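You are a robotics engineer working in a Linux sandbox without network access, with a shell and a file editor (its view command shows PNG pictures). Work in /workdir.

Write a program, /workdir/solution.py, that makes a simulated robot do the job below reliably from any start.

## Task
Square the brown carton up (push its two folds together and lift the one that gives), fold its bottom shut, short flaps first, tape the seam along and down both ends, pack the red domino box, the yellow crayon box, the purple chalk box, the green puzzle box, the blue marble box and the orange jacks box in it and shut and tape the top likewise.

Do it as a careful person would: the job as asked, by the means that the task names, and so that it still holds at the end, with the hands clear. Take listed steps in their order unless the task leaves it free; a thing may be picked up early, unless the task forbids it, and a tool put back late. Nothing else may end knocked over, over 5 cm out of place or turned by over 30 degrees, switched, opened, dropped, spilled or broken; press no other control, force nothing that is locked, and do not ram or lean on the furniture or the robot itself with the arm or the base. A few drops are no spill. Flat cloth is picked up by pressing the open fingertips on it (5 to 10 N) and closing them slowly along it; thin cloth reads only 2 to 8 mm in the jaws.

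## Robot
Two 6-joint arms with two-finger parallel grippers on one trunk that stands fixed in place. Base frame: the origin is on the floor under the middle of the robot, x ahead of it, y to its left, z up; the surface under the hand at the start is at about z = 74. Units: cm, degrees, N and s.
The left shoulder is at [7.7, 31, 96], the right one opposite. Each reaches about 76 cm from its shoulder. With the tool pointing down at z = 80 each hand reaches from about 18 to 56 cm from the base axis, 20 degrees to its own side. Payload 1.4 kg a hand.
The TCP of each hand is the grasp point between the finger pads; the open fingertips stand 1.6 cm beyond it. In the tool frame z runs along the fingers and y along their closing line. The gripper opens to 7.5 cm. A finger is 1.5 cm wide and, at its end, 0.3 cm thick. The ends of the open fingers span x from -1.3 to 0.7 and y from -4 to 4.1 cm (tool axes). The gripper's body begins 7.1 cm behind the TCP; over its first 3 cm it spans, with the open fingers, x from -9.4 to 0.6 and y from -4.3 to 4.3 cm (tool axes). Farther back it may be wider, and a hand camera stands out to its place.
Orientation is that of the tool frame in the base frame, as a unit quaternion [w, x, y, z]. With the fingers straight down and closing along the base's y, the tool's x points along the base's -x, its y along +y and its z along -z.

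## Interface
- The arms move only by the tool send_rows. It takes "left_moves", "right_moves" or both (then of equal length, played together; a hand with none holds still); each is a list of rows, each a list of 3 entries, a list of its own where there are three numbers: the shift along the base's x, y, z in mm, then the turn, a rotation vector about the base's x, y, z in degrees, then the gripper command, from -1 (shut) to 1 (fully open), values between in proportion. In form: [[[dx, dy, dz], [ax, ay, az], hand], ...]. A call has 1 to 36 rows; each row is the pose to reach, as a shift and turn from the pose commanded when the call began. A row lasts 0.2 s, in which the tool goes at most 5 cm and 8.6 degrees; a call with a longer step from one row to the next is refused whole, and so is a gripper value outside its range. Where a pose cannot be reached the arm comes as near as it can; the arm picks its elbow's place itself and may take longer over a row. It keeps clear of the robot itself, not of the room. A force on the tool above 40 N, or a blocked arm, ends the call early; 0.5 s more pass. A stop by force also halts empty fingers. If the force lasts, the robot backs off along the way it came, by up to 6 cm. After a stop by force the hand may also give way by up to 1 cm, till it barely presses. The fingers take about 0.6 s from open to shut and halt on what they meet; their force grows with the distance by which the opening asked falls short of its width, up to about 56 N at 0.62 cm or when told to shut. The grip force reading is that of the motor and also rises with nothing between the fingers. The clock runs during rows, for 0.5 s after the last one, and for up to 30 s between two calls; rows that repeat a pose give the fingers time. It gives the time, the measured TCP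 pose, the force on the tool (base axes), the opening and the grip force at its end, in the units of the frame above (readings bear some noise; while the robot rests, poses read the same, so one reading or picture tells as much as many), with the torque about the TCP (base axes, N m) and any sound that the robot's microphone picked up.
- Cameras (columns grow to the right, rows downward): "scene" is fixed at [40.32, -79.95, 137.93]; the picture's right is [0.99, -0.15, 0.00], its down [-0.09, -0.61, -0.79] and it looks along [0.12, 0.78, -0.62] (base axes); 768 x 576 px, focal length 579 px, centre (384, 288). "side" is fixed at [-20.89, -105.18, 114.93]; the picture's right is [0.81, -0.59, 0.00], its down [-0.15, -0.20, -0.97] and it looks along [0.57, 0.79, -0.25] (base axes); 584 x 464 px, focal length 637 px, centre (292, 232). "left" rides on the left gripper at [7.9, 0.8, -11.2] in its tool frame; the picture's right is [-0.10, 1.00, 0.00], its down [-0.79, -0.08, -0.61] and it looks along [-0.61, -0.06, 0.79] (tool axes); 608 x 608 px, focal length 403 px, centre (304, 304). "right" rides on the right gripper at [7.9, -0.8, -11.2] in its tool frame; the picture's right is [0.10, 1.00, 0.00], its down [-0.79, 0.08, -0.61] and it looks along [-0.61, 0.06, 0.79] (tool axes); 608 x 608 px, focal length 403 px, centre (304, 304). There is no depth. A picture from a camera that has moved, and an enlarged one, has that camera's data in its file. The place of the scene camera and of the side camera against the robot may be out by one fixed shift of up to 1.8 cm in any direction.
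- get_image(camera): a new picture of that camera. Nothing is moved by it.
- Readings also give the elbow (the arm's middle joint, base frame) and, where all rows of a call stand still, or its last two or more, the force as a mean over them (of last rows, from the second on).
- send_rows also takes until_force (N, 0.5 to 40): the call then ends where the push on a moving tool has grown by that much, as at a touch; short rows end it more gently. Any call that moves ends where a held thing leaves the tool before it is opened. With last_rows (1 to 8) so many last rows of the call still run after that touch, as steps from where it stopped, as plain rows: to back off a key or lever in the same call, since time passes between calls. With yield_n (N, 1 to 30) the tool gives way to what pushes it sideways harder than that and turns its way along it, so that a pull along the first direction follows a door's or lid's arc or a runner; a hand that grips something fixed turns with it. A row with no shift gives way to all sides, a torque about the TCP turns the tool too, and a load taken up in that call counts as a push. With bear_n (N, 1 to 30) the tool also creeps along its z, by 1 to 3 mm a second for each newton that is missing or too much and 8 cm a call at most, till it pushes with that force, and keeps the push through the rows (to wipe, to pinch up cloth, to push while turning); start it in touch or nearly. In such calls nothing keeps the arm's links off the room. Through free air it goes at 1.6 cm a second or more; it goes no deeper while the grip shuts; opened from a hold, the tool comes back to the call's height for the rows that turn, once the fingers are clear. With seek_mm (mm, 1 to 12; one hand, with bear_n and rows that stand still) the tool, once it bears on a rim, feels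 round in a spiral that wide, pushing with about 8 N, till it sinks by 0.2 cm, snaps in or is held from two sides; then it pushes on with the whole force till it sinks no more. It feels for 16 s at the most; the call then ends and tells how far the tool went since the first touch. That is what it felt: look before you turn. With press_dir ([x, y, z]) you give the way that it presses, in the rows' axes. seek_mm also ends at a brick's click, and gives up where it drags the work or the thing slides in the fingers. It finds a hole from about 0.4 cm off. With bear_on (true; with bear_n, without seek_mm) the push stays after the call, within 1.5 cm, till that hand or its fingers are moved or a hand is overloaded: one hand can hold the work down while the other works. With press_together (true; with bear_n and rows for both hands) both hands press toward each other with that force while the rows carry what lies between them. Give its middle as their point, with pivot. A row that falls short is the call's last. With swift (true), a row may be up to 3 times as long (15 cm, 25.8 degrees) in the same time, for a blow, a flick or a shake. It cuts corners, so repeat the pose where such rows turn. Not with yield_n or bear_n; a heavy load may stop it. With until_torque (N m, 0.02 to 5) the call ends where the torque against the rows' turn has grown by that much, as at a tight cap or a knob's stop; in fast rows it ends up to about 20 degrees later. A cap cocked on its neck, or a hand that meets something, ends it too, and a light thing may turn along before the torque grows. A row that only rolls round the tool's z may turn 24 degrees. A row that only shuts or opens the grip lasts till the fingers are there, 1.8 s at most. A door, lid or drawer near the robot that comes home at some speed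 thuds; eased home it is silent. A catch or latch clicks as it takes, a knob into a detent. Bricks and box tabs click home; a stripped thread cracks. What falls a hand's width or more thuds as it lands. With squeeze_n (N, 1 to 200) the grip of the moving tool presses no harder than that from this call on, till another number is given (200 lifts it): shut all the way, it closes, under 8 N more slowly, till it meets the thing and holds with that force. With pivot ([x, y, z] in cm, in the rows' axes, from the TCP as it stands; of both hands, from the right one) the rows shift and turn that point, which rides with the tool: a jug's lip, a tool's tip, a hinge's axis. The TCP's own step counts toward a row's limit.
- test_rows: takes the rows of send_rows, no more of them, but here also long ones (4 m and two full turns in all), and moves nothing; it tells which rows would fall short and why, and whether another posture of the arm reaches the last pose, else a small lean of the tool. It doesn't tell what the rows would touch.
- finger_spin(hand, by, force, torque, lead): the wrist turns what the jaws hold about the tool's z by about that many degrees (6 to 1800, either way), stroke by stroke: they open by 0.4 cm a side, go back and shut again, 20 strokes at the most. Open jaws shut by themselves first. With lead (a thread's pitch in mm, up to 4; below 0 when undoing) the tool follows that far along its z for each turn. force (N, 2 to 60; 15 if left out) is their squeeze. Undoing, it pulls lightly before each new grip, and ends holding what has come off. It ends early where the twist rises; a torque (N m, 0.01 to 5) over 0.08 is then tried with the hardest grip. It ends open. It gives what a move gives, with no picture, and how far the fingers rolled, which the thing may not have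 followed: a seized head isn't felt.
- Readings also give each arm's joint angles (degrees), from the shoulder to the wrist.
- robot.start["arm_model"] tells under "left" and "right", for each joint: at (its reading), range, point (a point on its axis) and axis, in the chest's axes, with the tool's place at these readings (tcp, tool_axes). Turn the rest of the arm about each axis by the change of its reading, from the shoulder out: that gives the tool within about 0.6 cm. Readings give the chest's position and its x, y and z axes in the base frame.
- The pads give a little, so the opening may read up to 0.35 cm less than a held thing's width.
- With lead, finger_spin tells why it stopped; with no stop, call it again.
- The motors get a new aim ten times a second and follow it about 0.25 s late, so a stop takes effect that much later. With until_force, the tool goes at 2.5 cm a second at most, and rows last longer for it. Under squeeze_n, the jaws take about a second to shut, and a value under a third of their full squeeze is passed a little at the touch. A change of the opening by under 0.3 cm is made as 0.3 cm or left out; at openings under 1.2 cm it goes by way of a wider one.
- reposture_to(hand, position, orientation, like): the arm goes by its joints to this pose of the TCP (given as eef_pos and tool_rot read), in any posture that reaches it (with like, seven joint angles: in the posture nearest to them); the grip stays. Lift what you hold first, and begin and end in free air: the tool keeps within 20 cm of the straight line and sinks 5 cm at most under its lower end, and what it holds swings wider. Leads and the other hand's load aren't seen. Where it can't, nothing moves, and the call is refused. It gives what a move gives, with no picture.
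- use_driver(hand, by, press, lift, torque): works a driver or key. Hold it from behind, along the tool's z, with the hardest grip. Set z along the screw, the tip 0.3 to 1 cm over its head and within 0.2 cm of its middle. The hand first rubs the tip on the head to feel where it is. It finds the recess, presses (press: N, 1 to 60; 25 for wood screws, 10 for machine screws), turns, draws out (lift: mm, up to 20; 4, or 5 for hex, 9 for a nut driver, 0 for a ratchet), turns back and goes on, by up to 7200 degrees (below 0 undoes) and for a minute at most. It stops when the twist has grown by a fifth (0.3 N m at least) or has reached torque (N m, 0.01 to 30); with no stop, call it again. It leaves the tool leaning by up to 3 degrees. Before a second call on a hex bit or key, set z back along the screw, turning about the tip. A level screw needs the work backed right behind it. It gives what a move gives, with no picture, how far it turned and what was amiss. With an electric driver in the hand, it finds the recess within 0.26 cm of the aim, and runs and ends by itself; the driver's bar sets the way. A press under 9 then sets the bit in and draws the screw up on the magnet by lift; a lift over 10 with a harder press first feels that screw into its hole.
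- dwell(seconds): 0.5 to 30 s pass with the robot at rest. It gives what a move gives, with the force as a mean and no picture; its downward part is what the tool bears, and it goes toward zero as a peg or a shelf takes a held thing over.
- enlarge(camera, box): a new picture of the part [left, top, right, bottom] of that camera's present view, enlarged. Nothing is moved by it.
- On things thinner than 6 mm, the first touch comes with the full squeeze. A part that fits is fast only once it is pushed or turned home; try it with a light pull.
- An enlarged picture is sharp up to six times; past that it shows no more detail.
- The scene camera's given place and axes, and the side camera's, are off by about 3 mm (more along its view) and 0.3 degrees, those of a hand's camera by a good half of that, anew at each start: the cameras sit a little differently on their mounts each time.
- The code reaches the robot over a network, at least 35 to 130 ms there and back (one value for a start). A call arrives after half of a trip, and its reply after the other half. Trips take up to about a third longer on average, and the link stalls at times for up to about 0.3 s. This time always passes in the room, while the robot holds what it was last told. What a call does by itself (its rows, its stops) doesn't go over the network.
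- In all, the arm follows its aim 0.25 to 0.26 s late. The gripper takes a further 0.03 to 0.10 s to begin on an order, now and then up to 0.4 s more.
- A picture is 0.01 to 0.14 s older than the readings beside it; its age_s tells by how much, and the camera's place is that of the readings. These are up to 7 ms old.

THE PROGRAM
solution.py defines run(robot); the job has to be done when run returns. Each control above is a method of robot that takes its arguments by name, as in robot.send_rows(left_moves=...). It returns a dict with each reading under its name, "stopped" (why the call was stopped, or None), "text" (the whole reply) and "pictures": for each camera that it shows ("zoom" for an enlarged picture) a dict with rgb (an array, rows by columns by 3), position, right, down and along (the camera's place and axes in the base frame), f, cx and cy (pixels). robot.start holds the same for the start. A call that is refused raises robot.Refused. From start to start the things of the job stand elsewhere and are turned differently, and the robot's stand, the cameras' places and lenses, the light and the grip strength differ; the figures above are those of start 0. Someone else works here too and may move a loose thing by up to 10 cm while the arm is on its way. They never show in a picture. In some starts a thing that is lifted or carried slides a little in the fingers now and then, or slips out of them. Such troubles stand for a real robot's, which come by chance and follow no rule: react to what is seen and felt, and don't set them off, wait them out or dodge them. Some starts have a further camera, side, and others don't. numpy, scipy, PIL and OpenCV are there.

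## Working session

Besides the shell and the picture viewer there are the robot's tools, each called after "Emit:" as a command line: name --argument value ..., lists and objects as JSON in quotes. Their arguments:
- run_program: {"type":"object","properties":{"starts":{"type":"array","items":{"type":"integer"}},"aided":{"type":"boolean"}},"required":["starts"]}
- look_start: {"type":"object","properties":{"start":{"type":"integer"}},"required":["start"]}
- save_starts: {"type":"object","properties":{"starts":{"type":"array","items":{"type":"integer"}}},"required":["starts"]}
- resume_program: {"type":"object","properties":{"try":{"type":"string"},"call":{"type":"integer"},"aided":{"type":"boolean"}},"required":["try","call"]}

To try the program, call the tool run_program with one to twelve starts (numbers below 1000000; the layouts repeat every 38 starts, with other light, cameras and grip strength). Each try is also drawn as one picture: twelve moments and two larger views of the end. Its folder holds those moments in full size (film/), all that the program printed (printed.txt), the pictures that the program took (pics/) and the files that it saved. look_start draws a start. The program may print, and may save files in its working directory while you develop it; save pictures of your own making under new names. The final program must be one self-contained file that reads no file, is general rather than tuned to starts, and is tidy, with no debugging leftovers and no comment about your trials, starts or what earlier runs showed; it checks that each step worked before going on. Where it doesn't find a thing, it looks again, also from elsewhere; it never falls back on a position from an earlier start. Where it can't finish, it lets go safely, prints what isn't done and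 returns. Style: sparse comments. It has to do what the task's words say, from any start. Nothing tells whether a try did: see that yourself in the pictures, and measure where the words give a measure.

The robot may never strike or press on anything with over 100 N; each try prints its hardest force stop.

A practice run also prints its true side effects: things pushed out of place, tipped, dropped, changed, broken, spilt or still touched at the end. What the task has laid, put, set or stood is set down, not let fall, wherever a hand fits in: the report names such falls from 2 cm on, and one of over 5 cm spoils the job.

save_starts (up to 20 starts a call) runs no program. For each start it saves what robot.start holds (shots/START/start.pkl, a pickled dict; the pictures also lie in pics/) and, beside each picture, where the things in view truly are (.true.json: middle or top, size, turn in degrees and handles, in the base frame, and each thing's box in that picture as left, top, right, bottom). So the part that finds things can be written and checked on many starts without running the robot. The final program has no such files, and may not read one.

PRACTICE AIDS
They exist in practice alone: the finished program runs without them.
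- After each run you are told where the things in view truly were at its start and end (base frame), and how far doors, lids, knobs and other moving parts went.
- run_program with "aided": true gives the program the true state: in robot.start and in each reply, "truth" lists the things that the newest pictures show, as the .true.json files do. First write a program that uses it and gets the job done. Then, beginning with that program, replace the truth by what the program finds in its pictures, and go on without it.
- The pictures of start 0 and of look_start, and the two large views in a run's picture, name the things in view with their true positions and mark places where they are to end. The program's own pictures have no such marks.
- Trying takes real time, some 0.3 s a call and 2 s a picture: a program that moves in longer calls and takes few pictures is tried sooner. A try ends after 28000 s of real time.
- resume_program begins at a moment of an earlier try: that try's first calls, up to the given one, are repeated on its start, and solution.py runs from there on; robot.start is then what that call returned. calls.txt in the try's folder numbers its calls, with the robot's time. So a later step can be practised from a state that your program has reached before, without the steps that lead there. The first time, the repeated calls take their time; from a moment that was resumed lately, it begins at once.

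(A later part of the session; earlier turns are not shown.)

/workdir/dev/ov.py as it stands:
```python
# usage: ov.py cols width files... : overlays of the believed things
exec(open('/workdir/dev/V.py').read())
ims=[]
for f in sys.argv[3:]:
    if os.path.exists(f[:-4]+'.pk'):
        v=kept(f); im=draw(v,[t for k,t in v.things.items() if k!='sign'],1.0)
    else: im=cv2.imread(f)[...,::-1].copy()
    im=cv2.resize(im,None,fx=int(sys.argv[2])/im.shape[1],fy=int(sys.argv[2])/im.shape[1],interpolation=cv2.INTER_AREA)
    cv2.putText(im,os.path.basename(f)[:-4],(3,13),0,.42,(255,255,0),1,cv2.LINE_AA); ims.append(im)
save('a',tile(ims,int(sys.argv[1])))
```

```bash
cd /workdir; cat src2/g_hand.py
```

```text
# ---------------------------------------------------------------- handling

POSTURES = np.array([aim(leaning(rot(Z, way) @ X, lean), rot(Z, spin) @ X) for lean in (0, 15, 30, 45, 60)
                     for way in range(0, 360 if lean else 1, 30) for spin in range(5, 365, 30)])
TOY_SQUEEZE, TOY_WEIGHT, GUN_WEIGHT = 18, 1.2, 4.5


def both(function, *args, **options):
    return {h: function(h, *args, **options) for h in HANDS}


def each(value):
    return {h: value for h in HANDS}


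def backed(T, by=1.0):
    """The pose from which a grip is approached."""
    return shifted(T, by * (4.5 * Z - 3.5 * T[:3, 2]))


def toy_grip(size, flip, lean, along, depth):
    """The tool's pose in a toy's frame; the fingers lean away from the camera's side, and reach depth below its top."""
    R = rot(Z, flip) @ aim(leaning(X, lean), -X)
    corner = vec(0.7 if lean > 0 else -1.3, 0, 1.6)
    p = reaching((along, 0, 0), R, vec(-0.3, 0, 1.2))[:3, 3] * (1, 1, 0)
    return pose(p + Z * (max(size[2] - depth, 0.4) - (R @ corner)[2]), R)


class Handler(Lookout):
    """Takes things, puts them down and slides the carton."""

    def clearance(self, pts, but=()):
        """How far the points keep from the things."""
        near = [(s, T) for name, (s, T) in self.things.items()
                if name not in but and np.linalg.norm(pts - T[:3, 3], axis=1).min() < (12 if name in TOYS else 40)]
        return min([s.clearance(apply(inv(T), pts)).min() for s, T in near], default=9.0)

    def ease(self, hand, T, opening, but=()):
        """How well the hand can come to this grip: at least 0 if it can, and 1 with room to spare."""
        arm, stations = self.bot.arm[hand], [T, backed(T, 0.4), backed(T)]
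        reach = arm.margin(T, stations[2]) - 2
        if reach < 0:
            return reach - 9
        pts = np.vstack([apply(U, outline(opening)) for U in stations[:2]])
        body = pts[np.tile(outline(opening)[:, 2] < -3, 2)]
        return min(1.0, reach / 8, self.clearance(pts, but) - 0.25, body[:, 2].min() - TABLE - 1.5)

    def take(self, hand, name, plan, squeeze, width, weight):
        """Grips a thing and lifts it a little. plan() gives the grip in its frame, the opening, and the grip's skew."""
        bot, arm = self.bot, self.bot.arm[hand]
        for _ in range(5):
            grip, opening, skew = plan()
            shape, T = self.things[name]
            bot.jaws(**{hand: opening}, rows=2)
            bot.make_way(hand, T @ skew @ grip)
            bot.travel(hand, backed(T @ skew @ grip))
            bot.settle(hand, tries=1)
            seen = locate([bot.view(hand)], shape, T, 1.5, 10)
            if not seen.sure:
                self.find(name)
                continue
            self.things[name] = shape, seen.T
            if gap(seen.T, T)[0] > 1.2 or gap(seen.T, T)[1] > 8:
                continue
            goal = seen.T @ skew @ grip
            bot.move(**{hand: backed(goal, 0.5)})
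            bot.settle(hand, within=0.15)
            bot.move(**{hand: goal}, step=1.0)
            bot.settle(hand, within=0.3, tries=2 * int(bot.miss(hand)[2] < 1.0))
            if np.linalg.norm(bot.miss(hand)) < 0.9:
                bot.jaws(**{hand: 0}, squeeze=squeeze, rows=7)
                if abs(bot.width(hand) - width + 0.1) < 0.5:
                    slid_by = inv(skew) @ inv(seen.T) @ bot.read(hand)
                    arm.carry(shape, shifted(grip, (slid_by[:3, 3] - grip[:3, 3]) * (1, 0, 1)), weight)
                    self.held[hand] = name, self.things.pop(name)[0]
                    bot.move(**{hand: shifted(goal, 3.5 * Z)}, step=1.2)
                    return
                bot.jaws(**{hand: opening})
            bot.move(**{hand: backed(goal)})
            self.find(name)
        raise Failure(f"the {name} cannot be gripped")

    def release(self, hand, T, opening):
        """Lowers what the hand holds till it rests at T, and opens."""
        bot, arm = self.bot, self.bot.arm[hand]
        goal = T @ arm.grip
        bot.move(**{hand: shifted(goal, 1.5 * Z)}, step=1.5)
        bot.settle(hand, tries=2)
        bot.move(**{hand: goal}, step=0.5)
        arm.weight = 0.0
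        bot.press(**{hand: -1.0 * Z}, rows=3)
        bot.press(**{hand: 0 * Z}, rows=1)
        bot.jaws(**{hand: opening}, rows=4)
        name, shape = self.held.pop(hand)
        self.things[name] = shape, T
        arm.carry()

    def put(self, hand, T, opening):
        bot, arm = self.bot, self.bot.arm[hand]
        goal = T @ arm.grip
        bot.make_way(hand, goal)
        bot.travel(hand, shifted(goal, 4.5 * Z), step=2.5)
        self.release(hand, T, opening)
        bot.move(**{hand: backed(goal)}, step=1.5)

    def find(self, name):
        if name == "gun":
            self.search(name, [GUN], HANDS[::-1])
            return
        (a, b, c), before = TOYS[name], self.where(name)
        shapes = [toy(name, size) for size in ((a, b, c), (a, c, b), (b, c, a))]
        self.search(name, shapes, HANDS if before[1, 3] > 0 else HANDS[::-1])
        shape, T = self.things[name]
        self.things[name] = shape, slid(T, (0, 0, 180 * (T[:3, 0] @ before[:3, 0] < 0)))

    def find_dropped(self):
        """Looks for whatever has slipped out of a hand."""
        bot = self.bot
        bot.jaws(**{hand: 0 for hand in self.held})
        for hand, (name, shape) in list(self.held.items()):
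            if bot.width(hand) < 1.0:
                T = bot.read(hand) @ inv(bot.arm[hand].grip)
                bot.arm[hand].carry()
                del self.held[hand]
                self.things[name] = shape, placed(T[0, 3], T[1, 3], yaw_of(T))
                bot.move(**{hand: shifted(bot.goal(hand), 5 * Z)})
                self.find(name)

    def toy_grips(self, hand, name):
        """Ways to grip the toy, the best first: their merit, the grip, the opening and the skew."""
        (shape, T), found = self.things[name], []
        size, arm = shape.size, self.bot.arm[hand]
        for twist, tilt in ((0, 0), (12, 0), (-12, 0), (0, 9), (0, -9), (12, 9), (-12, 9), (12, -9), (-12, -9)):
            skew = pose(Z * 3 * sind(abs(tilt)), rot(Z, twist) @ rot(X, tilt))
            for flip, lean, along, depth in product((0, 180), (-15, 0, 15, 30, 42, 52), (0, -1, 1), (2.6, 1.6)):
                grip = toy_grip(size, flip, lean, along * (size[0] / 2 - 2.2), depth)
                if arm.margin(T @ skew @ grip) < 2:
                    continue
                for spare in (2.2, 1.3)[:1 + (twist == 0)]:
                    opening = min(7.5, size[1] + spare + abs(twist) / 20)
                    ease = self.ease(hand, T @ skew @ grip, opening, [name])
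                    cost = abs(twist) / 30 + abs(tilt) / 20 + abs(lean) / 150 + 0.2 * abs(along) - 0.15 * (depth + spare)
                    if ease > -0.4:
                        found.append((min(ease, 0.7) * (1 if ease > 0 else 5) - cost, grip, opening, skew))
            if len(found) > 30 and max(f[0] for f in found) > 1:
                break
        return sorted(found, key=lambda f: -f[0])

    def poking(self, hand, points, but):
        """The hand's poses, all turned alike, with a shut fingertip on each of the points; or None."""
        arm = self.bot.arm[hand]
        away = unit((np.mean(points, 0) - arm.base) * (1, 1, 0))
        for least, lean, spin in product((5, 0.5), (20, 32, 42, 50, 56, 62), (0, 80, -80)):
            R = aim(leaning(away, lean), rot(Z, spin) @ -away)
            poses = [reaching(p, R, vec(0.7 * cosd(spin), 0, 1.6)) for p in points]
            body = np.vstack([apply(T, outline(0.0)[outline(0.0)[:, 2] < -3]) for T in poses])
            if arm.margin(*poses, shifted(poses[0], 2.5 * Z)) > least:
                if body[:, 2].min() > TABLE + 2 and self.clearance(body, but) > 0.8:
                    return poses
        return None

    def drag(self, paths, force):
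        """Presses the fingertips down on something, and draws it along by their friction."""
        bot = self.bot
        bot.move(**{h: shifted(path[0], 1.3 * Z) for h, path in paths.items()})
        bot.settle(*paths, tries=1)
        bot.move(**{h: path[0] for h, path in paths.items()}, push={h: -force * Z for h in paths}, rows=4)
        bot.move(**{h: path[1:] + path[-1:] for h, path in paths.items()}, step=0.9)
        lags = {h: -bot.miss(h) * (1, 1, 0) for h in paths}
        bot.move(**{h: shifted(path[-1], lags[h]) for h, path in paths.items()}, rows=3)
        bot.move(**{h: path[-1] for h, path in paths.items()}, rows=2)
        bot.move(**{h: shifted(path[-1], 4.5 * Z) for h, path in paths.items()}, push={h: 0 * Z for h in paths}, rows=5)

    def draw_near(self, name):
        """Drags a toy closer that lies beyond a grip."""
        bot, (shape, T) = self.bot, self.things[name]
        hand = min(HANDS, key=lambda h: np.linalg.norm(bot.arm[h].base - T[:3, 3]))
        home = unit((bot.arm[hand].base - T[:3, 3]) * (1, 1, 0))
        ways = [far * rot(Z, a) @ home for far in (9, 6) for a in (0, 25, -25, 50, -50)]
        way = max(ways, key=lambda d: min(2.0, *(self.clearance(self.corners(name) + t * d, [name]) for t in (0.5, 1))))
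        top = T[:3, 3] + shape.size[2] * Z + 0.8 * home
        path = self.poking(hand, [top, top + way], [name])
        expect(path, f"the {name} box is out of reach")
        bot.jaws(**{hand: 0}, rows=2)
        bot.make_way(hand, path[0])
        bot.travel(hand, shifted(path[0], 4 * Z + 3 * home))
        self.drag({hand: path}, 4)
        self.things[name] = shape, shifted(T, way)
        self.find(name)

    def free_places(self, name, xs, ys, yaws, zones=()):
        """Poses on the table for a thing, each with its distance from the others and from the zones."""
        shape, places = self.things[name][0], []
        rim = shape.rows[::2, 0]
        for x, y, yaw in product(xs, ys, yaws):
            T = placed(x, y, yaw)
            pts = apply(T, rim)
            if self.table.inset(pts) > 1.0 and all(zone.outside(pts).min() > 0.7 for zone in zones):
                places.append((self.clearance(pts, [name]), T))
        return places

    def move_toy(self, name, places):
        """Brings a toy to the first of these places that a hand can serve."""
        for _ in range(6):
            options = sorted(((g[0] + 0.2 * (h == "left"), h, *g[1:]) for h in HANDS for g in self.toy_grips(h, name)),
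                             key=lambda o: -o[0])[:40]
            choice = next(((o, T) for least in (0.7, 0) for first in (options[:8], options[8:]) for T in places()
                           for o in first if self.ease(o[1], T @ o[2], o[3], [name]) >= least), None)
            if choice is None:
                self.draw_near(name)
                continue
            (_, hand, grip, opening, skew), target = choice
            planned = self.things[name]

            def plan():
                off = gap(self.where(name), planned[1])
                if self.things[name][0] is not planned[0] or off[0] > 1.2 or off[1] > 8:
                    raise Moved(f"the {name} box has moved")
                return grip, opening, skew

            try:
                self.take(hand, name, plan, TOY_SQUEEZE, planned[0].size[1], TOY_WEIGHT)
                return self.put(hand, target, opening)
            except Moved:
                pass
            except Slipped:
                self.find_dropped()
        raise Failure(f"the {name} box cannot be moved")

    def approach(self, **poses):
        """Brings the hands near the carton, and makes sure that it is still where it was."""
        self.bot.make_way(*next(iter(poses.items())))
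        for hand, T in poses.items():
            self.bot.travel(hand, T)
        before = self.where("carton")
        self.see_carton()
        moved = gap(before, self.where("carton"))
        if moved[0] > 1.2 or moved[1] > 4:
            raise Moved("the carton has moved")

    def lay_out(self, place):
        """Drags the flat carton to a place, with its length across the robot."""
        for _ in range(8):
            T = self.where("carton")
            turn = wrap(-90 - yaw_of(T))
            if np.linalg.norm(T[:2, 3] - place) < 2 and abs(turn) < 5:
                return
            frames = [blend(T, placed(*place, yaw_of(T) + np.clip(turn, -65, 65)), t) for t in np.linspace(0, 1, 7)]
            for bearing in (125, 100, 145):
                way = frames[3][:3, :3].T @ rot(Z, bearing) @ X
                paths = {h: self.poking(h, [apply(F, r * way + 0.9 * Z) for F in frames], ["carton"])
                         for h, r in (("left", 10), ("right", -8.5))}
                if all(paths.values()):
                    break
            expect(all(paths.values()), "the hands cannot reach the carton")
            self.bot.jaws(left=0, right=0, rows=2)
            self.approach(**{h: shifted(path[0], 4.5 * Z) for h, path in paths.items()})
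            self.drag(paths, 3.5)
            self.things["carton"] = FLAT, frames[-1]
            self.see_carton(reach=3, turn=12, free=HANDS)
        raise Failure("the carton does not slide")

    def fingering(self, hand, frames, normal, half, height):
        """The hand's poses, one for each frame of the carton, with a fingertip on the middle of this face."""
        arm, top = self.bot.arm[hand], self.things["carton"][0].corners[:, 2].max()
        pts = outline(0.0) - FINGERTIP
        far = np.linalg.norm(pts, axis=1)
        middle = blend(frames[0], frames[-1], 0.5)
        choices = []
        for follow in (1.0, 0.5, 0.0)[:1 + 2 * (gap(frames[0], frames[-1])[1] > 10)]:
            poses, scores = [], []
            for T in frames:
                R = rot(Z, (1 - follow) * wrap(yaw_of(middle) - yaw_of(T))) @ POSTURES
                p = pts @ R.transpose(0, 2, 1)
                z = p[..., 2] + height
                out = -np.where((far < 2.5) & (z < top), p @ normal, 9).min(1)
                room = np.minimum(np.maximum(p @ normal + out[:, None], z - top), z)
                scores.append((room / np.minimum(far, 9).clip(1))[:, far > 2.5].min(1))
                poses.append((R, np.outer(half + out, normal) + height * Z))
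            for i, score in enumerate(np.min(scores, 0)):
                if score > 0.08:
                    choices.append((min(score, 0.4), [T @ reaching(p[i], R[i]) for T, (R, p) in zip(frames, poses)]))
        best = (-np.inf, None)
        for score, path in sorted(choices, key=lambda c: -c[0]):
            if 50 * score + 15 < best[0]:
                break
            above = shifted(path[0], 5 * Z + 2.5 * frames[0][:3, :3] @ normal)
            merit = 50 * score + min(15, arm.margin(path[0], path[-1])) - 3 * abs(path[0][2, 2] + 0.8)
            if merit > best[0] and arm.margin(above, *path) > 2:
                qs = [arm.ik(T)[0] for T in path]
                room = min(self.clearance(apply(T, outline(0.0)), ["carton"]) for T in path)
                trunk = min(distance(arm.balls(q)[:45], TRUNK) for q in qs)
                if np.abs(np.diff(qs, axis=0)).max() < 60 and trunk > 1:
                    best = max(best, (merit + 10 * min(0, room - 1), path), key=lambda b: b[0])
        return best[1]

    def clamp(self, normal, goal):
        """One stroke: presses the fingertips on two opposite faces and takes the carton to the goal."""
        bot, (shape, T) = self.bot, self.things["carton"]
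        half = (vec(LONG, WIDE, 0) + BOARD) @ np.abs(normal)
        count = 1 + int(np.ceil(max(gap(T, goal)[1] / 23, gap(T, goal)[0] / 12, 1)))
        frames = [blend(T, goal, t) for t in np.linspace(0, 1, count)]
        normals = {"left": normal, "right": -normal}
        paths = {h: self.fingering(h, frames, n, half, shape.middle - 0.7) for h, n in normals.items()}
        if not all(paths.values()):
            return False

        def outward(hand, i):
            return frames[i][:3, :3] @ normals[hand]

        def hands(i, out, up=0.0):
            return {h: shifted(paths[h][i], out * outward(h, i) + up * Z) for h in HANDS}

        def squeeze(i):
            return {h: -6 * outward(h, i) for h in HANDS}

        bot.jaws(left=0, right=0, rows=2)
        self.approach(**hands(0, 2.5, 5))
        bot.move(**hands(0, 1.5), step=1.5)
        bot.settle(*HANDS)
        bot.move(**hands(0, 0), push=squeeze(0), rows=6)
        out = np.mean([bot.miss(h) @ outward(h, 0) for h in HANDS])
        for i in range(1, count if abs(out) < 1.3 else 0):
            bot.move(**hands(i, out), push=squeeze(i), step=1.0, turn=4)
        i = -1 if abs(out) < 1.3 else 0
        bot.move(**hands(i, out + 0.5), push=each(0 * Z), rows=4)
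        bot.move(**{h: [hands(i, 2.5)[h], hands(i, 3.5, 5)[h]] for h in HANDS}, step=1.5)
        self.things["carton"] = shape, frames[i]
        self.see_carton(reach=3, turn=12, free=HANDS)
        return True

    def slide(self, place, turn=0.0, within=(1.5, 4.0)):
        """Slides the carton to a place, with its length across the robot; turn adds a half turn."""
        shape, T = self.things["carton"]
        turn += wrap(-90 - yaw_of(T), 180)
        for _ in range(10):
            T = self.where("carton")
            if np.linalg.norm(T[:2, 3] - place) < within[0] and abs(turn) < within[1]:
                self.things["carton"] = shape, T if T[1, 0] < 0 else slid(T, (0, 0, 180))
                return
            strokes = []
            for normal, most in product((X, Y, -X, -Y), (46, 32, 18)):
                bearing = wrap(yaw_of(T) + atand(normal[1], normal[0]) - 90)
                step = np.clip(bearing + turn, -most, most) - bearing
                if abs(bearing) < 62 and (abs(turn - step) < max(abs(turn) - 8, 0.1) or abs(turn) < within[1]):
                    strokes.append((abs(turn - step) + abs(bearing) / 10, normal, step))
            strokes.sort(key=lambda s: s[0])
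            goals = [(n, placed(*(T[:2, 3] + t * (place - T[:2, 3])), yaw_of(T) + step))
                     for t in (1, 0.5) for _, n, step in strokes]
            expect(any(self.clamp(*g) for g in goals), "the hands cannot reach round the carton")
            turn -= wrap(yaw_of(self.where("carton")) - yaw_of(T))
        raise Failure("the carton does not slide")
```

```bash
cd /workdir; cat src2/f_look.py src2/e_cal.py; cat mk.sh l.sh t.sh o.sh v.sh; cat dev/V.py dev/ed.py
```

```text
# ---------------------------------------------------------------- finding things

# the colour that gives a thing away, its height and the size of its patch
MARKS = {"carton": ("card", 0.5, 20), "gun": ("tape", 4, 8), **{c: (c, 0.7 * s[2], 4) for c, s in TOYS.items()}}
BENCH = np.array([(x, y, TABLE + 2) for x in (32, 44, 56) for y in range(-50, 40, 12)], float)


class Lookout:
    """Knows where the things are."""

    def __init__(self, robot):
        self.bot = Bot(robot)
        self.things, self.held, self.table, self.table_views = self.bot.obstacles, {}, None, []

    def where(self, name):
        return self.things[name][1]

    def corners(self, name):
        shape, T = self.things[name]
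        return apply(T, shape.corners)

    def glance(self, hand, target, away=34.0):
        """A view of the target from the hand's camera, or None if the arm cannot get one."""
        bot, arm, choices = self.bot, self.bot.arm[hand], []
        home = unit((arm.base - target) * (1, 1, 0))
        for rise, bearing, far in product((75, 60, 45, 33), (0, -35, 35), (1, 1.3)):
            side = rot(Z, bearing) @ home
            T = watching(target, target + far * away * (side * cosd(rise) + Z * sind(rise)), side)
            q, margin = arm.ik(T)
            if margin > 5 and bot.room(hand, q) > 4:
                choices.append((abs(rise - 65) + abs(bearing) / 3 + 50 * far, T))
        if not choices:
            return None
        bot.travel(hand, min(choices, key=lambda c: c[0])[1])
        return bot.view(hand)

    def scan(self, view, name, shapes):
        """The best sighting of the thing among the patches of its colour, or None."""
        colour, height, size = MARKS[name]
        others = [(s, T) for n, (s, T) in self.things.items() if n in ("gun", "sign") and n != name]
        found = []
        for p in spots(view, colour, height, size, 4):
            taken = any(s.clearance(apply(inv(T), p + 2 * Z)) < 1 for s, T in others)
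            if not taken and (name not in TOYS or self.table is None or self.table.inset([p]) > -4):
                found += [locate([view], shape, pose(p), 2 + size / 3, 90 if name in TOYS else 180) for shape in shapes]
        return max((s for s in found if s.sure), key=lambda s: s.merit, default=None)

    def sweep(self, hands, near):
        """Views of the table: the scene camera's, then the hands', nearest first."""
        self.bot.stand_back(BENCH if near is None else near + 6 * np.vstack([np.eye(3), -np.eye(3)[:2]]))
        yield self.bot.view("scene", vec(46, 8, TABLE) if near is None else near, 32)
        yield self.bot.view("scene")
        targets = [(h, vec(x, y * self.bot.arm[h].side, TABLE)) for h in hands for y in (15, 55, 35, -5) for x in (42, 62)]
        if near is not None:
            targets = [(hands[0], near)] + sorted(targets, key=lambda t: np.linalg.norm(t[1] - near))
        for hand, target in targets:
            self.bot.stand_back(target[None], [h for h in HANDS if h != hand])
            view = self.glance(hand, target)
            if view:
                yield view

    def search(self, name, shapes, hands=HANDS):
        near = self.where(name)[:3, 3] if name in self.things else None
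        for view in self.sweep(hands, near):
            seen = self.scan(view, name, shapes)
            if seen:
                self.things[name] = seen.shape, seen.T
                return view
        raise Failure(f"the {name} is not to be found")

    def see_carton(self, shapes=None, guess=None, reach=1.5, turn=5.0, free=()):
        """Finds the carton near the guess, in the likeliest of these shapes. The free hands may go and look."""
        bot = self.bot
        shapes, guess = shapes or [self.things["carton"][0]], self.where("carton") if guess is None else guess
        middle = guess[:3, 3] + shapes[0].middle * Z
        bot.stand_back(apply(guess, shapes[0].corners[::3]), free)
        views = [bot.view("scene", middle, 21 + reach)]

        def best(reach, turn):
            return max((locate(views, shape, guess, reach, turn) for shape in shapes), key=lambda s: s.merit)

        seen = best(reach, turn)
        if not seen.sure or seen.share < 0.8 or seen.doubt > 0.15:
            idle = [h for h in HANDS if not np.any(bot.arm[h].push)]
            views += filter(None, (self.glance(h, middle, 40) if h in free else bot.view(h) for h in idle))
            seen = best(reach, turn)
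        if not seen.fair:
            views[0] = bot.view("scene", middle, 36)
            seen = best(14, 45)
        expect(seen.fair, "the carton is not to be seen as it should be")
        self.things["carton"] = seen.shape, seen.T
        return views

    def calibrate(self):
        """Takes the flat carton as a target, to learn where the hands and the cameras truly are."""
        bot = self.bot
        for _ in range(3):
            self.search("carton", [FLAT])
            bot.stand_back(self.corners("carton")[::3])
            T = self.where("carton")
            views = [bot.view("scene", T[:3, 3], 26)]
            sign = locate([bot.view("scene")], SIGN, pose(T[:3, 3] + 24 * X), 26, 45)
            if sign.sure:
                self.things["sign"] = SIGN, sign.T
            for hand in HANDS:
                for U in viewpoints(bot, hand, T[:3, 3], 8):
                    bot.travel(hand, U)
                    views.append(bot.view(hand))
                bot.stand_back(self.corners("carton")[::3], [hand])
            views.append(bot.view("scene", T[:3, 3], 26))
            fits = [(v, resect(v, FLAT, T, 2 if v.camera == "scene" else 6)) for v in views]
            fits = [(v, cov) for v, cov in fits if cov is not None]
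            T, misfit = adjust(bot, fits, T)
            good = [v.camera for (v, _), m in zip(fits, misfit) if m < 6]
            if good.count("scene") == 2 and min(good.count(h) for h in HANDS) >= 5:
                break
        else:
            raise Failure("the cameras and the arms do not agree")
        for h, arm in bot.arm.items():
            arm.goal, arm.turning = bot.read(h), bot.joints(h)
        for view in views:
            view.T = bot.lens(view)
        self.things["carton"], self.table_views = (FLAT, T), views[::2]

    def survey(self):
        bot = self.bot
        bot.stand_back(BENCH)
        whole, close = bot.view("scene"), bot.view("scene", vec(48, 14, TABLE), 30)
        if "sign" in self.things:
            self.things["sign"] = SIGN, locate([whole], SIGN, self.where("sign"), 4, 4).T
        looks = [self.glance("right", vec(x, y, TABLE), 40) for x, y in ((58, -58), (38, -62))]
        looks = [v for v in looks if v]
        self.table, self.table_views = Tabletop(self.table_views + [whole] + looks), []
        for name, views in [("gun", looks + [whole])] + [(colour, [close, whole]) for colour in TOYS]:
            shape = GUN if name == "gun" else toy(name, TOYS[name])
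            seen = next(filter(None, (self.scan(v, name, [shape]) for v in views)), None)
            if seen:
                self.things[name] = shape, seen.T
            else:
                self.search(name, [shape], HANDS[::-1] if name == "gun" else HANDS)
        self.gun_home = self.where("gun")


# ---------------------------------------------------------------- calibration

FLAT = carton(0, wall=2)
ARM_DOUBT = vec(0.6, 0.6, 0.6, 2.5, 2.5, 2.5, 0.9, 0.9, 0.9, 0.15, 0.15, 0.15, 0.2, 0.2, 0.2)
SCENE_DOUBT = vec(1.0, 1.0, 1.0, 0.3, 0.3, 0.3)


def difference(A, B):
    D = inv(A) @ B
    return np.concatenate([D[:3, 3], to_rotvec(D[:3, :3])])


def resect(view, shape, T, swing):
    """Fits the view's camera to a thing at T. Returns the fit's covariance, or None if the thing isn't there."""
    sight = T[:3, 3] - view.T[:3, 3]
    grid = np.radians(np.arange(-swing, swing + 0.1)) * np.linalg.norm(sight)
    shifts = (grid[:, None, None] * view.T[:3, 0] + grid[:, None] * view.T[:3, 1]).reshape(-1, 3)
    rolls = np.arange(-(swing // 2), swing // 2 + 1) * 2.0
    scores = np.array([view.agreement(shape, turned(T, rot(sight, r), T[:3, 3]), shifts, 0.8)[0] for r in rolls])
    i, k = np.unravel_index(scores.argmax(), scores.shape)
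    R = from_rotvec(np.degrees(np.cross(unit(sight), unit(sight + shifts[k])))) @ rot(sight, rolls[i])
    start, x = pose(view.T[:3, 3], R.T @ view.T[:3, :3]), np.zeros(6)
    scale = np.linalg.norm(sight) / view.f
    for reach in (1.2, 0.8, 0.5, 0.3, 0.2, 0.15):
        view.T = nudged(start, x)
        p, at, normal, count = view.edges(shape, T, reach)

        def misses(x):
            return ((view.project(apply(T, p), nudged(start, x)) - at) * normal).sum(1) * scale

        x, H = robust_fit(misses, x, reach / 2.5, vec(5, 5, 5, 30, 30, 30))
    view.T = nudged(start, x)
    good = (np.abs(misses(x)) < 0.1).sum()
    return 0.15 ** 2 * np.linalg.inv(H) if good > max(45, 0.5 * count) else None


def viewpoints(bot, hand, target, count):
    """Poses from which the hand sees the target, with joint angles as unlike as can be."""
    arm, random, found = bot.arm[hand], np.random.default_rng(0), []
    for _ in range(1500):
        eye = target + random.uniform((-28, -28, 24), (14, 28, 44))
        T = watching(target, eye, random.normal(size=3))
        q, margin = arm.ik(T)
        if margin > 10 and abs(q[4] - 90) < 60 and arm.balls(q)[:, 2].min() > TABLE + 12 and T[0, 3] < 58:
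            if arm.chain(q)[3][0] > 20 and bot.room(hand, q) > 6:
                found.append(q)
        if len(found) == 90:
            break
    if len(found) < count:
        raise Failure(f"the {hand} hand cannot get a look at the carton")
    found = np.array(found)
    chosen = [found[found[:, 5].argmin()]]
    while len(chosen) < count:
        apart = np.linalg.norm((found[:, None] - chosen) * (1.5, 1, 1, 1, 1, 0.6), axis=2).min(1)
        chosen.append(found[apart.argmax()])
    return [arm.fk(q) for q in sorted(chosen, key=lambda q: q[5])]


def adjust(bot, fits, T):
    """Finds the errors of arms and cameras from views fitted to a thing at T; gives its pose and the views' misfits."""
    slack = {True: vec(0.1, 0.1, 0.1, 0.16, 0.16, 0.16), False: vec(0.05, 0.05, 0.05, 0.02, 0.02, 0.02)}
    weights = [np.linalg.inv(np.linalg.cholesky(cov + np.diag(slack[v.camera in HANDS] ** 2))) for v, cov in fits]
    doubt = np.concatenate([(5, 5, 10), SCENE_DOUBT, ARM_DOUBT, ARM_DOUBT])

    def misfits(x):
        bot.scene_error = x[3:9]
        for arm, part in zip(bot.arm.values(), x[9:].reshape(2, -1)):
            arm.offset, arm.shift, arm.mount = np.split(part, (6, 9))
        moved = T @ inv(slid(T, x))
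        return np.array([w @ difference(v.T, moved @ bot.lens(v)) for (v, _), w in zip(fits, weights)])

    x = least_squares(lambda x: np.concatenate([misfits(x).ravel(), x / doubt]), 0 * doubt, x_scale=doubt,
                      loss="soft_l1", f_scale=2.0, max_nfev=25).x
    return slid(T, x), np.linalg.norm(misfits(x), axis=1)
#!/bin/bash
# usage: mk.sh exp/file.py  -> solution.py = src2/*.py + dev2 + file
cd /workdir; cat src2/*.py exp/dev2.py "$@" > solution.py; python3 -m py_compile solution.py && echo built
#!/bin/bash
cd /workdir; d=$(ls -d runs/* | tail -1); for f in ${d%%_*}_*/log.txt; do echo $f; grep -v "${1:-^$}" $f | cut -c1-230; done
#!/bin/bash
# usage: t.sh from to : trace lines of the last run
cd /workdir; d=${RUN:-$(ls -d runs/* | tail -1)}; awk -v a=$1 -v b=$2 '$1>=a && $1<=b' $d/trace.txt | sed 's/  */ /g; s/\[ /[/g; s/ \]/]/g' | cut -c1-220
#!/bin/bash
# usage: o.sh cols width n1 n2 ... (picture numbers of the last run; RUN=dir to choose)
cd /workdir; d=${RUN:-$(ls -d runs/* | tail -1)}; c=$1; w=$2; shift 2; fs=""; for n in "$@"; do fs="$fs $(ls $d/s$(printf %03d $n)_*.png)"; done; python3 dev/ov.py $c $w $fs
#!/bin/bash
# usage: v.sh cols width [glob] [rundir]
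cd /workdir; rm -f pics/a.png; d=${4:-$(ls -d runs/* | tail -1)}; python3 dev/mont.py pics/a.png $1 $2 $(ls $d/s${3:-*}.png) 2>/dev/null
import glob, pickle, json, os, sys, time
for _f in sorted(glob.glob('/workdir/src2/*.py')): exec(open(_f).read())
np.set_printoptions(precision=2, suppress=True, linewidth=200)
def save(name,im): cv2.imwrite('/workdir/pics/'+name+'.png',np.ascontiguousarray(im[...,::-1]))
def truths(s):
    T={}
    for f in glob.glob(f'/workdir/shots/{s}/pics/*.true.json'):
        d=json.load(open(f)); d=d if isinstance(d,list) else d.get('things',d)
        for t in d: T.setdefault(t['name'],t)
    return T
def flat_true(T):
    ref={'left wall':(-3.5,0),'back wall':(15,0),'right wall':(18.5,0),'front bottom flap':(0,-8.4),'front top flap':(0,8.4),'back bottom flap':(15,-8.4),'back top flap':(15,8.4),'left bottom flap':(-3.5,-8),'left top flap':(-3.5,8),'right bottom flap':(18.5,-8),'right top flap':(18.5,8)}
    A=np.array([v for k,v in ref.items() if 'brown carton '+k in T]); B=np.array([T['brown carton '+k]['centre'][:2] for k in ref if 'brown carton '+k in T])
    a,b=A-A.mean(0),B-B.mean(0); yaw=atand((a[:,0]*b[:,1]-a[:,1]*b[:,0]).sum(),(a*b).sum()); R=rot(Z,yaw)
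    return pose((*(B.mean(0)-R[:2,:2]@A.mean(0)),74),R)@pose((7.5,0,0))
class Fake:
    def __init__(self,start): self.start=start
def startbot(s): return Bot(Fake(pickle.load(open(f'/workdir/shots/{s}/start.pkl','rb'))))
def load(f):
    d=pickle.load(open(f[:-4]+'.pkl','rb')); p=d['pic']; p['rgb']=cv2.imread(f)[...,::-1].copy(); d['T']={t['name']:t for t in d.get('truth') or []}
    return p,d
def loadview(b,f):
    p,d=load(f); b.last=d['last']; v=b.view(f[:-4].split('_')[-1],picture=p); v.truth=d['T']; return v
def draw(v,items,k=1.0,mask=True,crop=None):
    im=cv2.resize((v.rgb*255*(.55+.45*v.free[...,None] if mask else 1)).astype('u1'),None,fx=k,fy=k,interpolation=cv2.INTER_CUBIC); allp=[]
    for sh,T in items:
        p,al,ac,out,_=sh.seen_from(apply(inv(T),v.T[:3,3])); allp.append(v.project(apply(T,p))*k)
        for a,b,o in zip(v.project(apply(T,p-.15*al))*k-.5,v.project(apply(T,p+.15*al))*k-.5,out):
            if np.abs(a).max()<5000 and np.abs(b).max()<5000: cv2.line(im,tuple((a*8).round().astype(int).tolist()),tuple((b*8).round().astype(int).tolist()),(255,0,255) if o else (0,255,0),1,cv2.LINE_AA,3)
    if crop:
        P=np.vstack(allp); lo=np.maximum(P.min(0)-crop,0).astype(int); hi=np.maximum((P.max(0)+crop).astype(int),lo+5); im=im[lo[1]:hi[1],lo[0]:hi[0]]
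    return im
def tile(ims,cols,w=None):
    if w: ims=[cv2.resize(i,None,fx=w/max(i.shape[:2]),fy=w/max(i.shape[:2]),interpolation=cv2.INTER_AREA) for i in ims if i.size]
    H=max(i.shape[0] for i in ims); W=max(i.shape[1] for i in ims); ims=[np.pad(i,((0,H-i.shape[0]),(0,W-i.shape[1]),(0,0))) for i in ims]; ims+=[ims[0]*0]*(-len(ims)%cols)
    return np.vstack([np.hstack(ims[i:i+cols]) for i in range(0,len(ims),cols)])
def calibrated(s):
    b=startbot(s); a,b.scene_error,b.G=pickle.load(open(f'/tmp/cal{s}.pkl','rb'))
    for h in a: b.arm[h].offset,b.arm[h].shift,b.arm[h].mount=a[h]
    return b
def jsonview(b,f,h,w=7.5):
    p=json.load(open(f[:-4]+'.json')); p['rgb']=cv2.imread(f)[...,::-1].copy()
    if h in HANDS:
        st=b.robot.start; b.last=st; M=inv(b.reported(h))@camera_pose(st['pictures'][h]); T=camera_pose(p)@inv(M); x,y,z,ww=Rotation.from_matrix(T[:3,:3]).as_quat()
        b.last={**st,h+'_eef_pos':T[:3,3],h+'_tool_rot':[ww,x,y,z],h+'_gripper_width':w}
    return b.view(h,picture=p)
def fitted(s):
    b=startbot(s); v=b.view('scene',picture=b.last['pictures']['scene']); v.T=pickle.load(open('/tmp/scenefits.pkl','rb'))[s]; return b,v
class _U(pickle.Unpickler):
    def persistent_load(self, k): return None if k=='robot' else globals().get(k) or globals()['Lookout']
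def kept(f):
    d=_U(open(f[:-4]+'.pk','rb')).load(); rgb=cv2.imread(f)[...,::-1].copy(); v=View(dict(rgb=rgb,f=d['f'],cx=d['c'][0],cy=d['c'][1]),d['T'])
    v.free=np.unpackbits(d['free'])[:rgb[...,0].size].reshape(rgb.shape[:2]).astype('f4'); v.develop(np.ones(3) if d['gains'] is None else d['gains']); v.things,v.truth,v.camera=d['things'],d['truth'],d['camera']; return v
def ck(name): return _U(open('/workdir/runs/'+name+'.ck','rb')).load()[2]
def sub(f,a,b,n=1):
    f=f if '/' in f else next(x for x in __import__('glob').glob('/workdir/src2/'+f+'_*.py'))
    s=open(f).read(); assert a in s,(f,a); open(f,'w').write(s.replace(a,b) if n==0 else s.replace(a,b,n))
def between(f,a,b,new):
    f=f if '/' in f else next(x for x in __import__('glob').glob('/workdir/src2/'+f+'_*.py'))
    s=open(f).read(); i=s.index(a); k=s.index(b,i+1) if b else len(s); open(f,'w').write(s[:i]+new+s[k:])
```

```bash
cd /workdir; ls runs/065_start0 runs/065_start0/pics | head -60; cat runs/065_start0/log.txt; grep -n "strip" runs/065_start0/trace.txt | cut -c1-200
```

```text
runs/065_start0:
calls.txt
far.ck
film
film.png
half.ck
joints.pk
log.txt
near.ck
pics
printed.txt
s052_see_carton_scene.pk
s052_see_carton_scene.png
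s053_see_carton_left.pk
s053_see_carton_left.png
s054_see_carton_scene.pk
s054_see_carton_scene.png
s055_take_right.pk
s055_take_right.png
s056_feel_grip_right.pk
s056_feel_grip_right.png
s057_feel_grip_right.pk
s057_feel_grip_right.png
s058_feel_grip_right.pk
s058_feel_grip_right.png
s059_see_gun_right.pk
s059_see_gun_right.png
s060_see_carton_scene.pk
s060_see_carton_scene.png
s061_see_carton_left.pk
s061_see_carton_left.png
s062_see_carton_right.pk
s062_see_carton_right.png
s063_see_carton_scene.pk
s063_see_carton_scene.png
s064_see_carton_left.pk
s064_see_carton_left.png
s065_see_carton_right.pk
s065_see_carton_right.png
s066_see_carton_scene.pk
s066_see_carton_scene.png
s067_abort_snap.png
solution.py
trace.txt

runs/065_start0/pics:
279_right.json
279_right.png
310_zoom.json
310_zoom.png
312_left.json
312_left.png
330_zoom.json
330_zoom.png
336_right.json
336_right.png
346_right.json
346_right.png
349_right.json
349_right.png
  see main:2080>fold_far_flap:1869 (43.3,-12.4,-88)->(42.5,-12.9,-88) r-90 w90 n415 sh0.59 sc0.28 v2 | [34.8, -13.5, 86.1] yaw -88.0 tilt 90 wall 89.7 bbf=90 lbf=90 rbf=90
CHECKPOINT far call 269 t 412.6 real 53
  see main:2080>fold_near_flap:1896 (42.5,-12.9,-88)->(42.4,-13.2,-88) r-90 w90 n287 sh0.86 sc0.53 v1 | [34.7, -13.4, 86.1] yaw -88.0 tilt 90 wall 87.4 bbf=90 fbf=90 lbf=90 rbf=90
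CHECKPOINT near call 286 t 439.5 real 79
  see main:2080>tape_half:1921 (42.4,-13.2,-88)->(42.8,-13.1,-89) r-90 w90 n820 sh0.50 sc0.26 v3 | [35.1, -13.6, 86.1] yaw -89.0 tilt 90 wall 87.5 bbf=53 fbf=53 ftf=4 lbf=89 rbf=89
CHECKPOINT half call 351 t 537.2 real 197
  !! FAIL approach:1347>see_carton:1058 the carton is not to be seen as it should be
ABORT Failure('the carton is not to be seen as it should be') [('main', 2080), ('<lambda>', 2077), ('slide', 1461), ('<genexpr>', 1461), ('clamp', 1429), ('approach', 1347), ('_seen', 2022), ('see_carton', 1058), ('expect', 41)]
  TRUE abort [35.1, -13.6, 86.1] yaw -89.0 tilt 90 wall 87.5 bbf=53 fbf=53 lbf=89 rbf=89
56:302 strip:1570>travel:805 l [42.2 -9.9 90.7] e[-0.4  0.4 -0.7] r2 w3.56 p[ -0.  -0. -24.] r [ 43.5 -30.6  84.6] e[ 0.6  0.1 -0.1] r1 w2.18
57:305 strip:1572>go:1564 l [42.2 -9.9 90.7] e[-0.4  0.4 -0.7] r2 w3.56 p[ -0.  -0. -24.] r [ 43.6 -28.5  84.5] e[ 0.7 -0.3 -0.1] r1 w2.18
58:306 strip:1573>settle:744 l [42.2 -9.9 90.7] e[-0.4  0.4 -0.7] r2 w3.56 p[ -0.  -0. -24.] r [ 43.5 -28.5  84.9] e[ 0.7 -0.3  0.3] r1 w2.18
59:307 strip:1573>settle:744 l [42.2 -9.9 90.7] e[-0.4  0.4 -0.7] r2 w3.56 p[ -0.  -0. -24.] r [ 43.3 -28.   85. ] e[0.5 0.2 0.3] r1 w2.18
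60:308 strip:1573>settle:744 l [42.2 -9.9 90.7] e[-0.4  0.4 -0.7] r2 w3.56 p[ -0.  -0. -24.] r [ 43.4 -28.1  84.9] e[0.5 0.1 0.3] r1 w2.18
61:309 strip:1575>go:1564 l [42.2 -9.9 90.7] e[-0.4  0.4 -0.7] r2 w3.56 p[ -0.  -0. -24.] r [ 43.4 -25.6  85.2] e[0.7 0.1 0.6] r1 w2.18 p[-0.  1.  0.]
62:310 strip:1576>go:1564 l [42.2 -9.9 90.7] e[-0.4  0.4 -0.7] r2 w3.56 p[ -0.  -0. -24.] r [ 43.3 -25.5  85.3] e[0.9 0.1 0.7] r2 w2.18 p[-0.  3.  0.]
63:311 strip:1578>go:1564 l [42.2 -9.9 90.7] e[-0.4  0.4 -0.7] r2 w3.56 p[ -0.  -0. -24.] r [ 43.  -25.4  85.6] e[1.  0.2 0.9] r2 w2.18 p[-0.  5.  1.]
64:312 strip:1578>go:1564 l [42.2 -9.9 90.7] e[-0.4  0.4 -0.7] r2 w3.56 p[ -0.  -0. -24.] r [ 42.4 -25.3  86.2] e[ 0.6  0.1 -0.3] r2 w2.18 p[-0.  5.  1.]
65:313 strip:1578>go:1564 l [42.2 -9.9 90.7] e[-0.4  0.4 -0.7] r2 w3.56 p[ -0.  -0. -24.] r [ 42.1 -25.3  87.6] e[ 0.1  0.  -0.6] r1 w2.18 p[-0.  5.  1.]
66:314 strip:1578>go:1564 l [42.2 -9.9 90.7] e[-0.4  0.4 -0.7] r2 w3.56 p[ -0.  -0. -24.] r [ 42.4 -25.3  89.3] e[ 0.   0.  -0.5] r1 w2.18 p[-0.  5.  1.]
67:315 strip:1581>go:1564 l [42.2 -9.9 90.7] e[-0.4  0.4 -0.7] r2 w3.56 p[ -0.  -0. -24.] r [ 42.4 -25.3  90.1] e[-0.2 -0.2 -1. ] r1 w2.18 p[-0.  4.  0.]
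68:316 strip:1582>go:1564 l [42.2 -9.9 90.7] e[-0.3  0.4 -0.7] r2 w3.59 p[ -0.  -0. -24.] r [ 42.7 -24.   92.1] e[-0.1  0.5 -0.3] r1 w2.18 p[-0.  1.  0.]
69:317 strip:1583>go:1564 l [42.2 -9.9 90.7] e[-0.3  0.4 -0.7] r2 w3.59 p[ -0.  -0. -24.] r [ 42.9 -23.7  92.2] e[ 0.1 -0.2 -0.1] r1 w2.18
70:318 strip:1584>go:1564 l [42.2 -9.9 90.7] e[-0.3  0.4 -0.7] r2 w3.59 p[ -0.  -0. -24.] r [ 42.7 -23.7  92. ] e[ 0.1 -0.2 -0.1] r1 w2.18 p[-0.  1. -6.]
71:319 strip:1588>go:1564 l [42.2 -9.9 90.7] e[-0.3  0.4 -0.7] r2 w3.59 p[ -0.  -0. -24.] r [ 41.6 -19.7  92. ] e[-0.9  0.9 -0. ] r2 w2.18 p[-0.  2. -7.]
72:320 strip:1588>go:1564 l [42.3 -9.9 90.7] e[-0.3  0.4 -0.7] r2 w3.59 p[ -0.  -0. -24.] r [ 41.5 -16.8  91.9] e[-1.6  1.8 -0. ] r3 w2.18 p[-0.  2. -7.]
73:321 strip:1588>go:1564 l [42.3 -9.9 90.7] e[-0.3  0.4 -0.7] r2 w3.59 p[ -0.  -0. -24.] r [ 42.2 -15.   91.9] e[-1.5  2.1 -0. ] r4 w2.18 p[-0.  2. -7.]
74:322 strip:1587>hold_down:1903 l [ 42.4 -10.1  92.2] e[-0.2  0.2 -1.2] r2 w3.59 r [ 42.2 -15.   91.9] e[-1.4  2.1 -0. ] r4 w2.18 p[-0.  2. -7.]
75:323 strip:1587>hold_down:1907 l [42.1 -4.9 93.2] e[-0.   0.2 -0.4] r0 w3.59 r [ 42.2 -15.   91.9] e[-1.4  2.1 -0. ] r4 w2.18 p[-0.  2. -7.]
76:324 strip:1587>hold_down:1908 l [41.2 -4.1 90.7] e[-1.   0.9 -0.6] r3 w3.56 p[ -0.  -0. -12.] r [ 42.4 -15.   91.9] e[-1.2  2.1 -0. ] r4 w2.18 p[-0.  2. -7.]
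77:325 strip:1588>go:1564 l [41.2 -4.1 90.7] e[-1.   0.9 -0.7] r3 w3.56 p[ -0.  -0. -12.] r [ 42.2 -13.8  91.9] e[-1.5  1.3 -0. ] r3 w2.18 p[-0.  2. -7.]
78:326 strip:1588>go:1564 l [41.2 -4.1 90.7] e[-0.9  0.9 -0.7] r3 w3.56 p[ -0.  -0. -12.] r [ 42.3 -11.8  91.9] e[-1.5  1.4 -0. ] r3 w2.18 p[-0.  2. -7.]
79:327 strip:1588>go:1564 l [41.2 -4.1 90.7] e[-0.9  1.  -0.6] r3 w3.56 p[ -0.  -0. -12.] r [42.3 -9.8 91.9] e[-1.4  1.4  0. ] r3 w2.18 p[-0.  2. -7.]
80:328 strip:1589>go:1564 l [41.3 -4.1 90.7] e[-0.9  1.  -0.7] r3 w3.56 p[ -0.  -0. -12.] r [43.2 -9.2 92.3] e[-0.5  0.5  0.4] r1 w2.18
81:329 strip:1590>go:1564 l [41.3 -4.1 90.7] e[-0.9  0.9 -0.6] r3 w3.56 p[ -0.  -0. -12.] r [43.6 -9.5 95. ] e[-0.1  0.2 -0.9] r1 w2.18
82:330 strip:1593>go:1564 l [41.3 -4.1 90.7] e[-0.9  0.9 -0.6] r3 w3.59 p[ -0.  -0. -12.] r [ 44.  -20.6 100.4] e[ 0.   0.5 -0.2] r2 w2.18
83:331 strip:1593>go:1564 l [41.3 -4.1 90.7] e[-0.8  0.9 -0.6] r3 w3.59 p[ -0.  -0. -12.] r [ 43.7 -28.2 100.1] e[-0.5  0.9 -0.5] r1 w2.18
84:332 strip:1593>go:1564 l [41.3 -4.1 90.7] e[-0.8  0.9 -0.6] r3 w3.59 p[ -0.  -0. -12.] r [ 44.2 -36.3 100.3] e[-0.3  0.8 -0.3] r1 w2.18
```

```bash
cd /workdir; ./o.sh 2 600 55 56 57 58; ls runs | head -70 | tr '\n' ' '; grep -l "rip" runs/*/log.txt
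```

```text
003_start10 004_start0 005_start10 005_start12 005_start15 005_start27 005_start5 005_start6 006_start5 007_start5 008_start8 009_start8 010_start8 011_start21 011_start3 011_start8 012_start8 013_start8 014_start8 015_start8 016_start8 017_start8 018_start8 019_start8 020_start8 021_start22 021_start34 021_start8 022_start22 022_start27 022_start8 023_start27 023_start8 024_start27 025_start27 026_start34 026_start8 027_start8 028_start8 029_start8 030_start8 031_start8 032_start8 033_start8 034_start8 035_start8 036_start8 037_start8 038_start8 039_start8 040_start8 041_start8 042_start8 043_start8 044_start8 045_start8 046_start17 046_start22 046_start8 047_start4 047_start8 048_start4 048_start8 049_start8 050_start8 051_start8 052_start8 053_start8 054_start8 055_start8 runs/014_start8/log.txt
runs/015_start8/log.txt
runs/016_start8/log.txt
runs/037_start8/log.txt
runs/038_start8/log.txt
runs/039_start8/log.txt
runs/042_start8/log.txt
runs/043_start8/log.txt
runs/044_start8/log.txt
runs/045_start8/log.txt
runs/061_start4/log.txt
```

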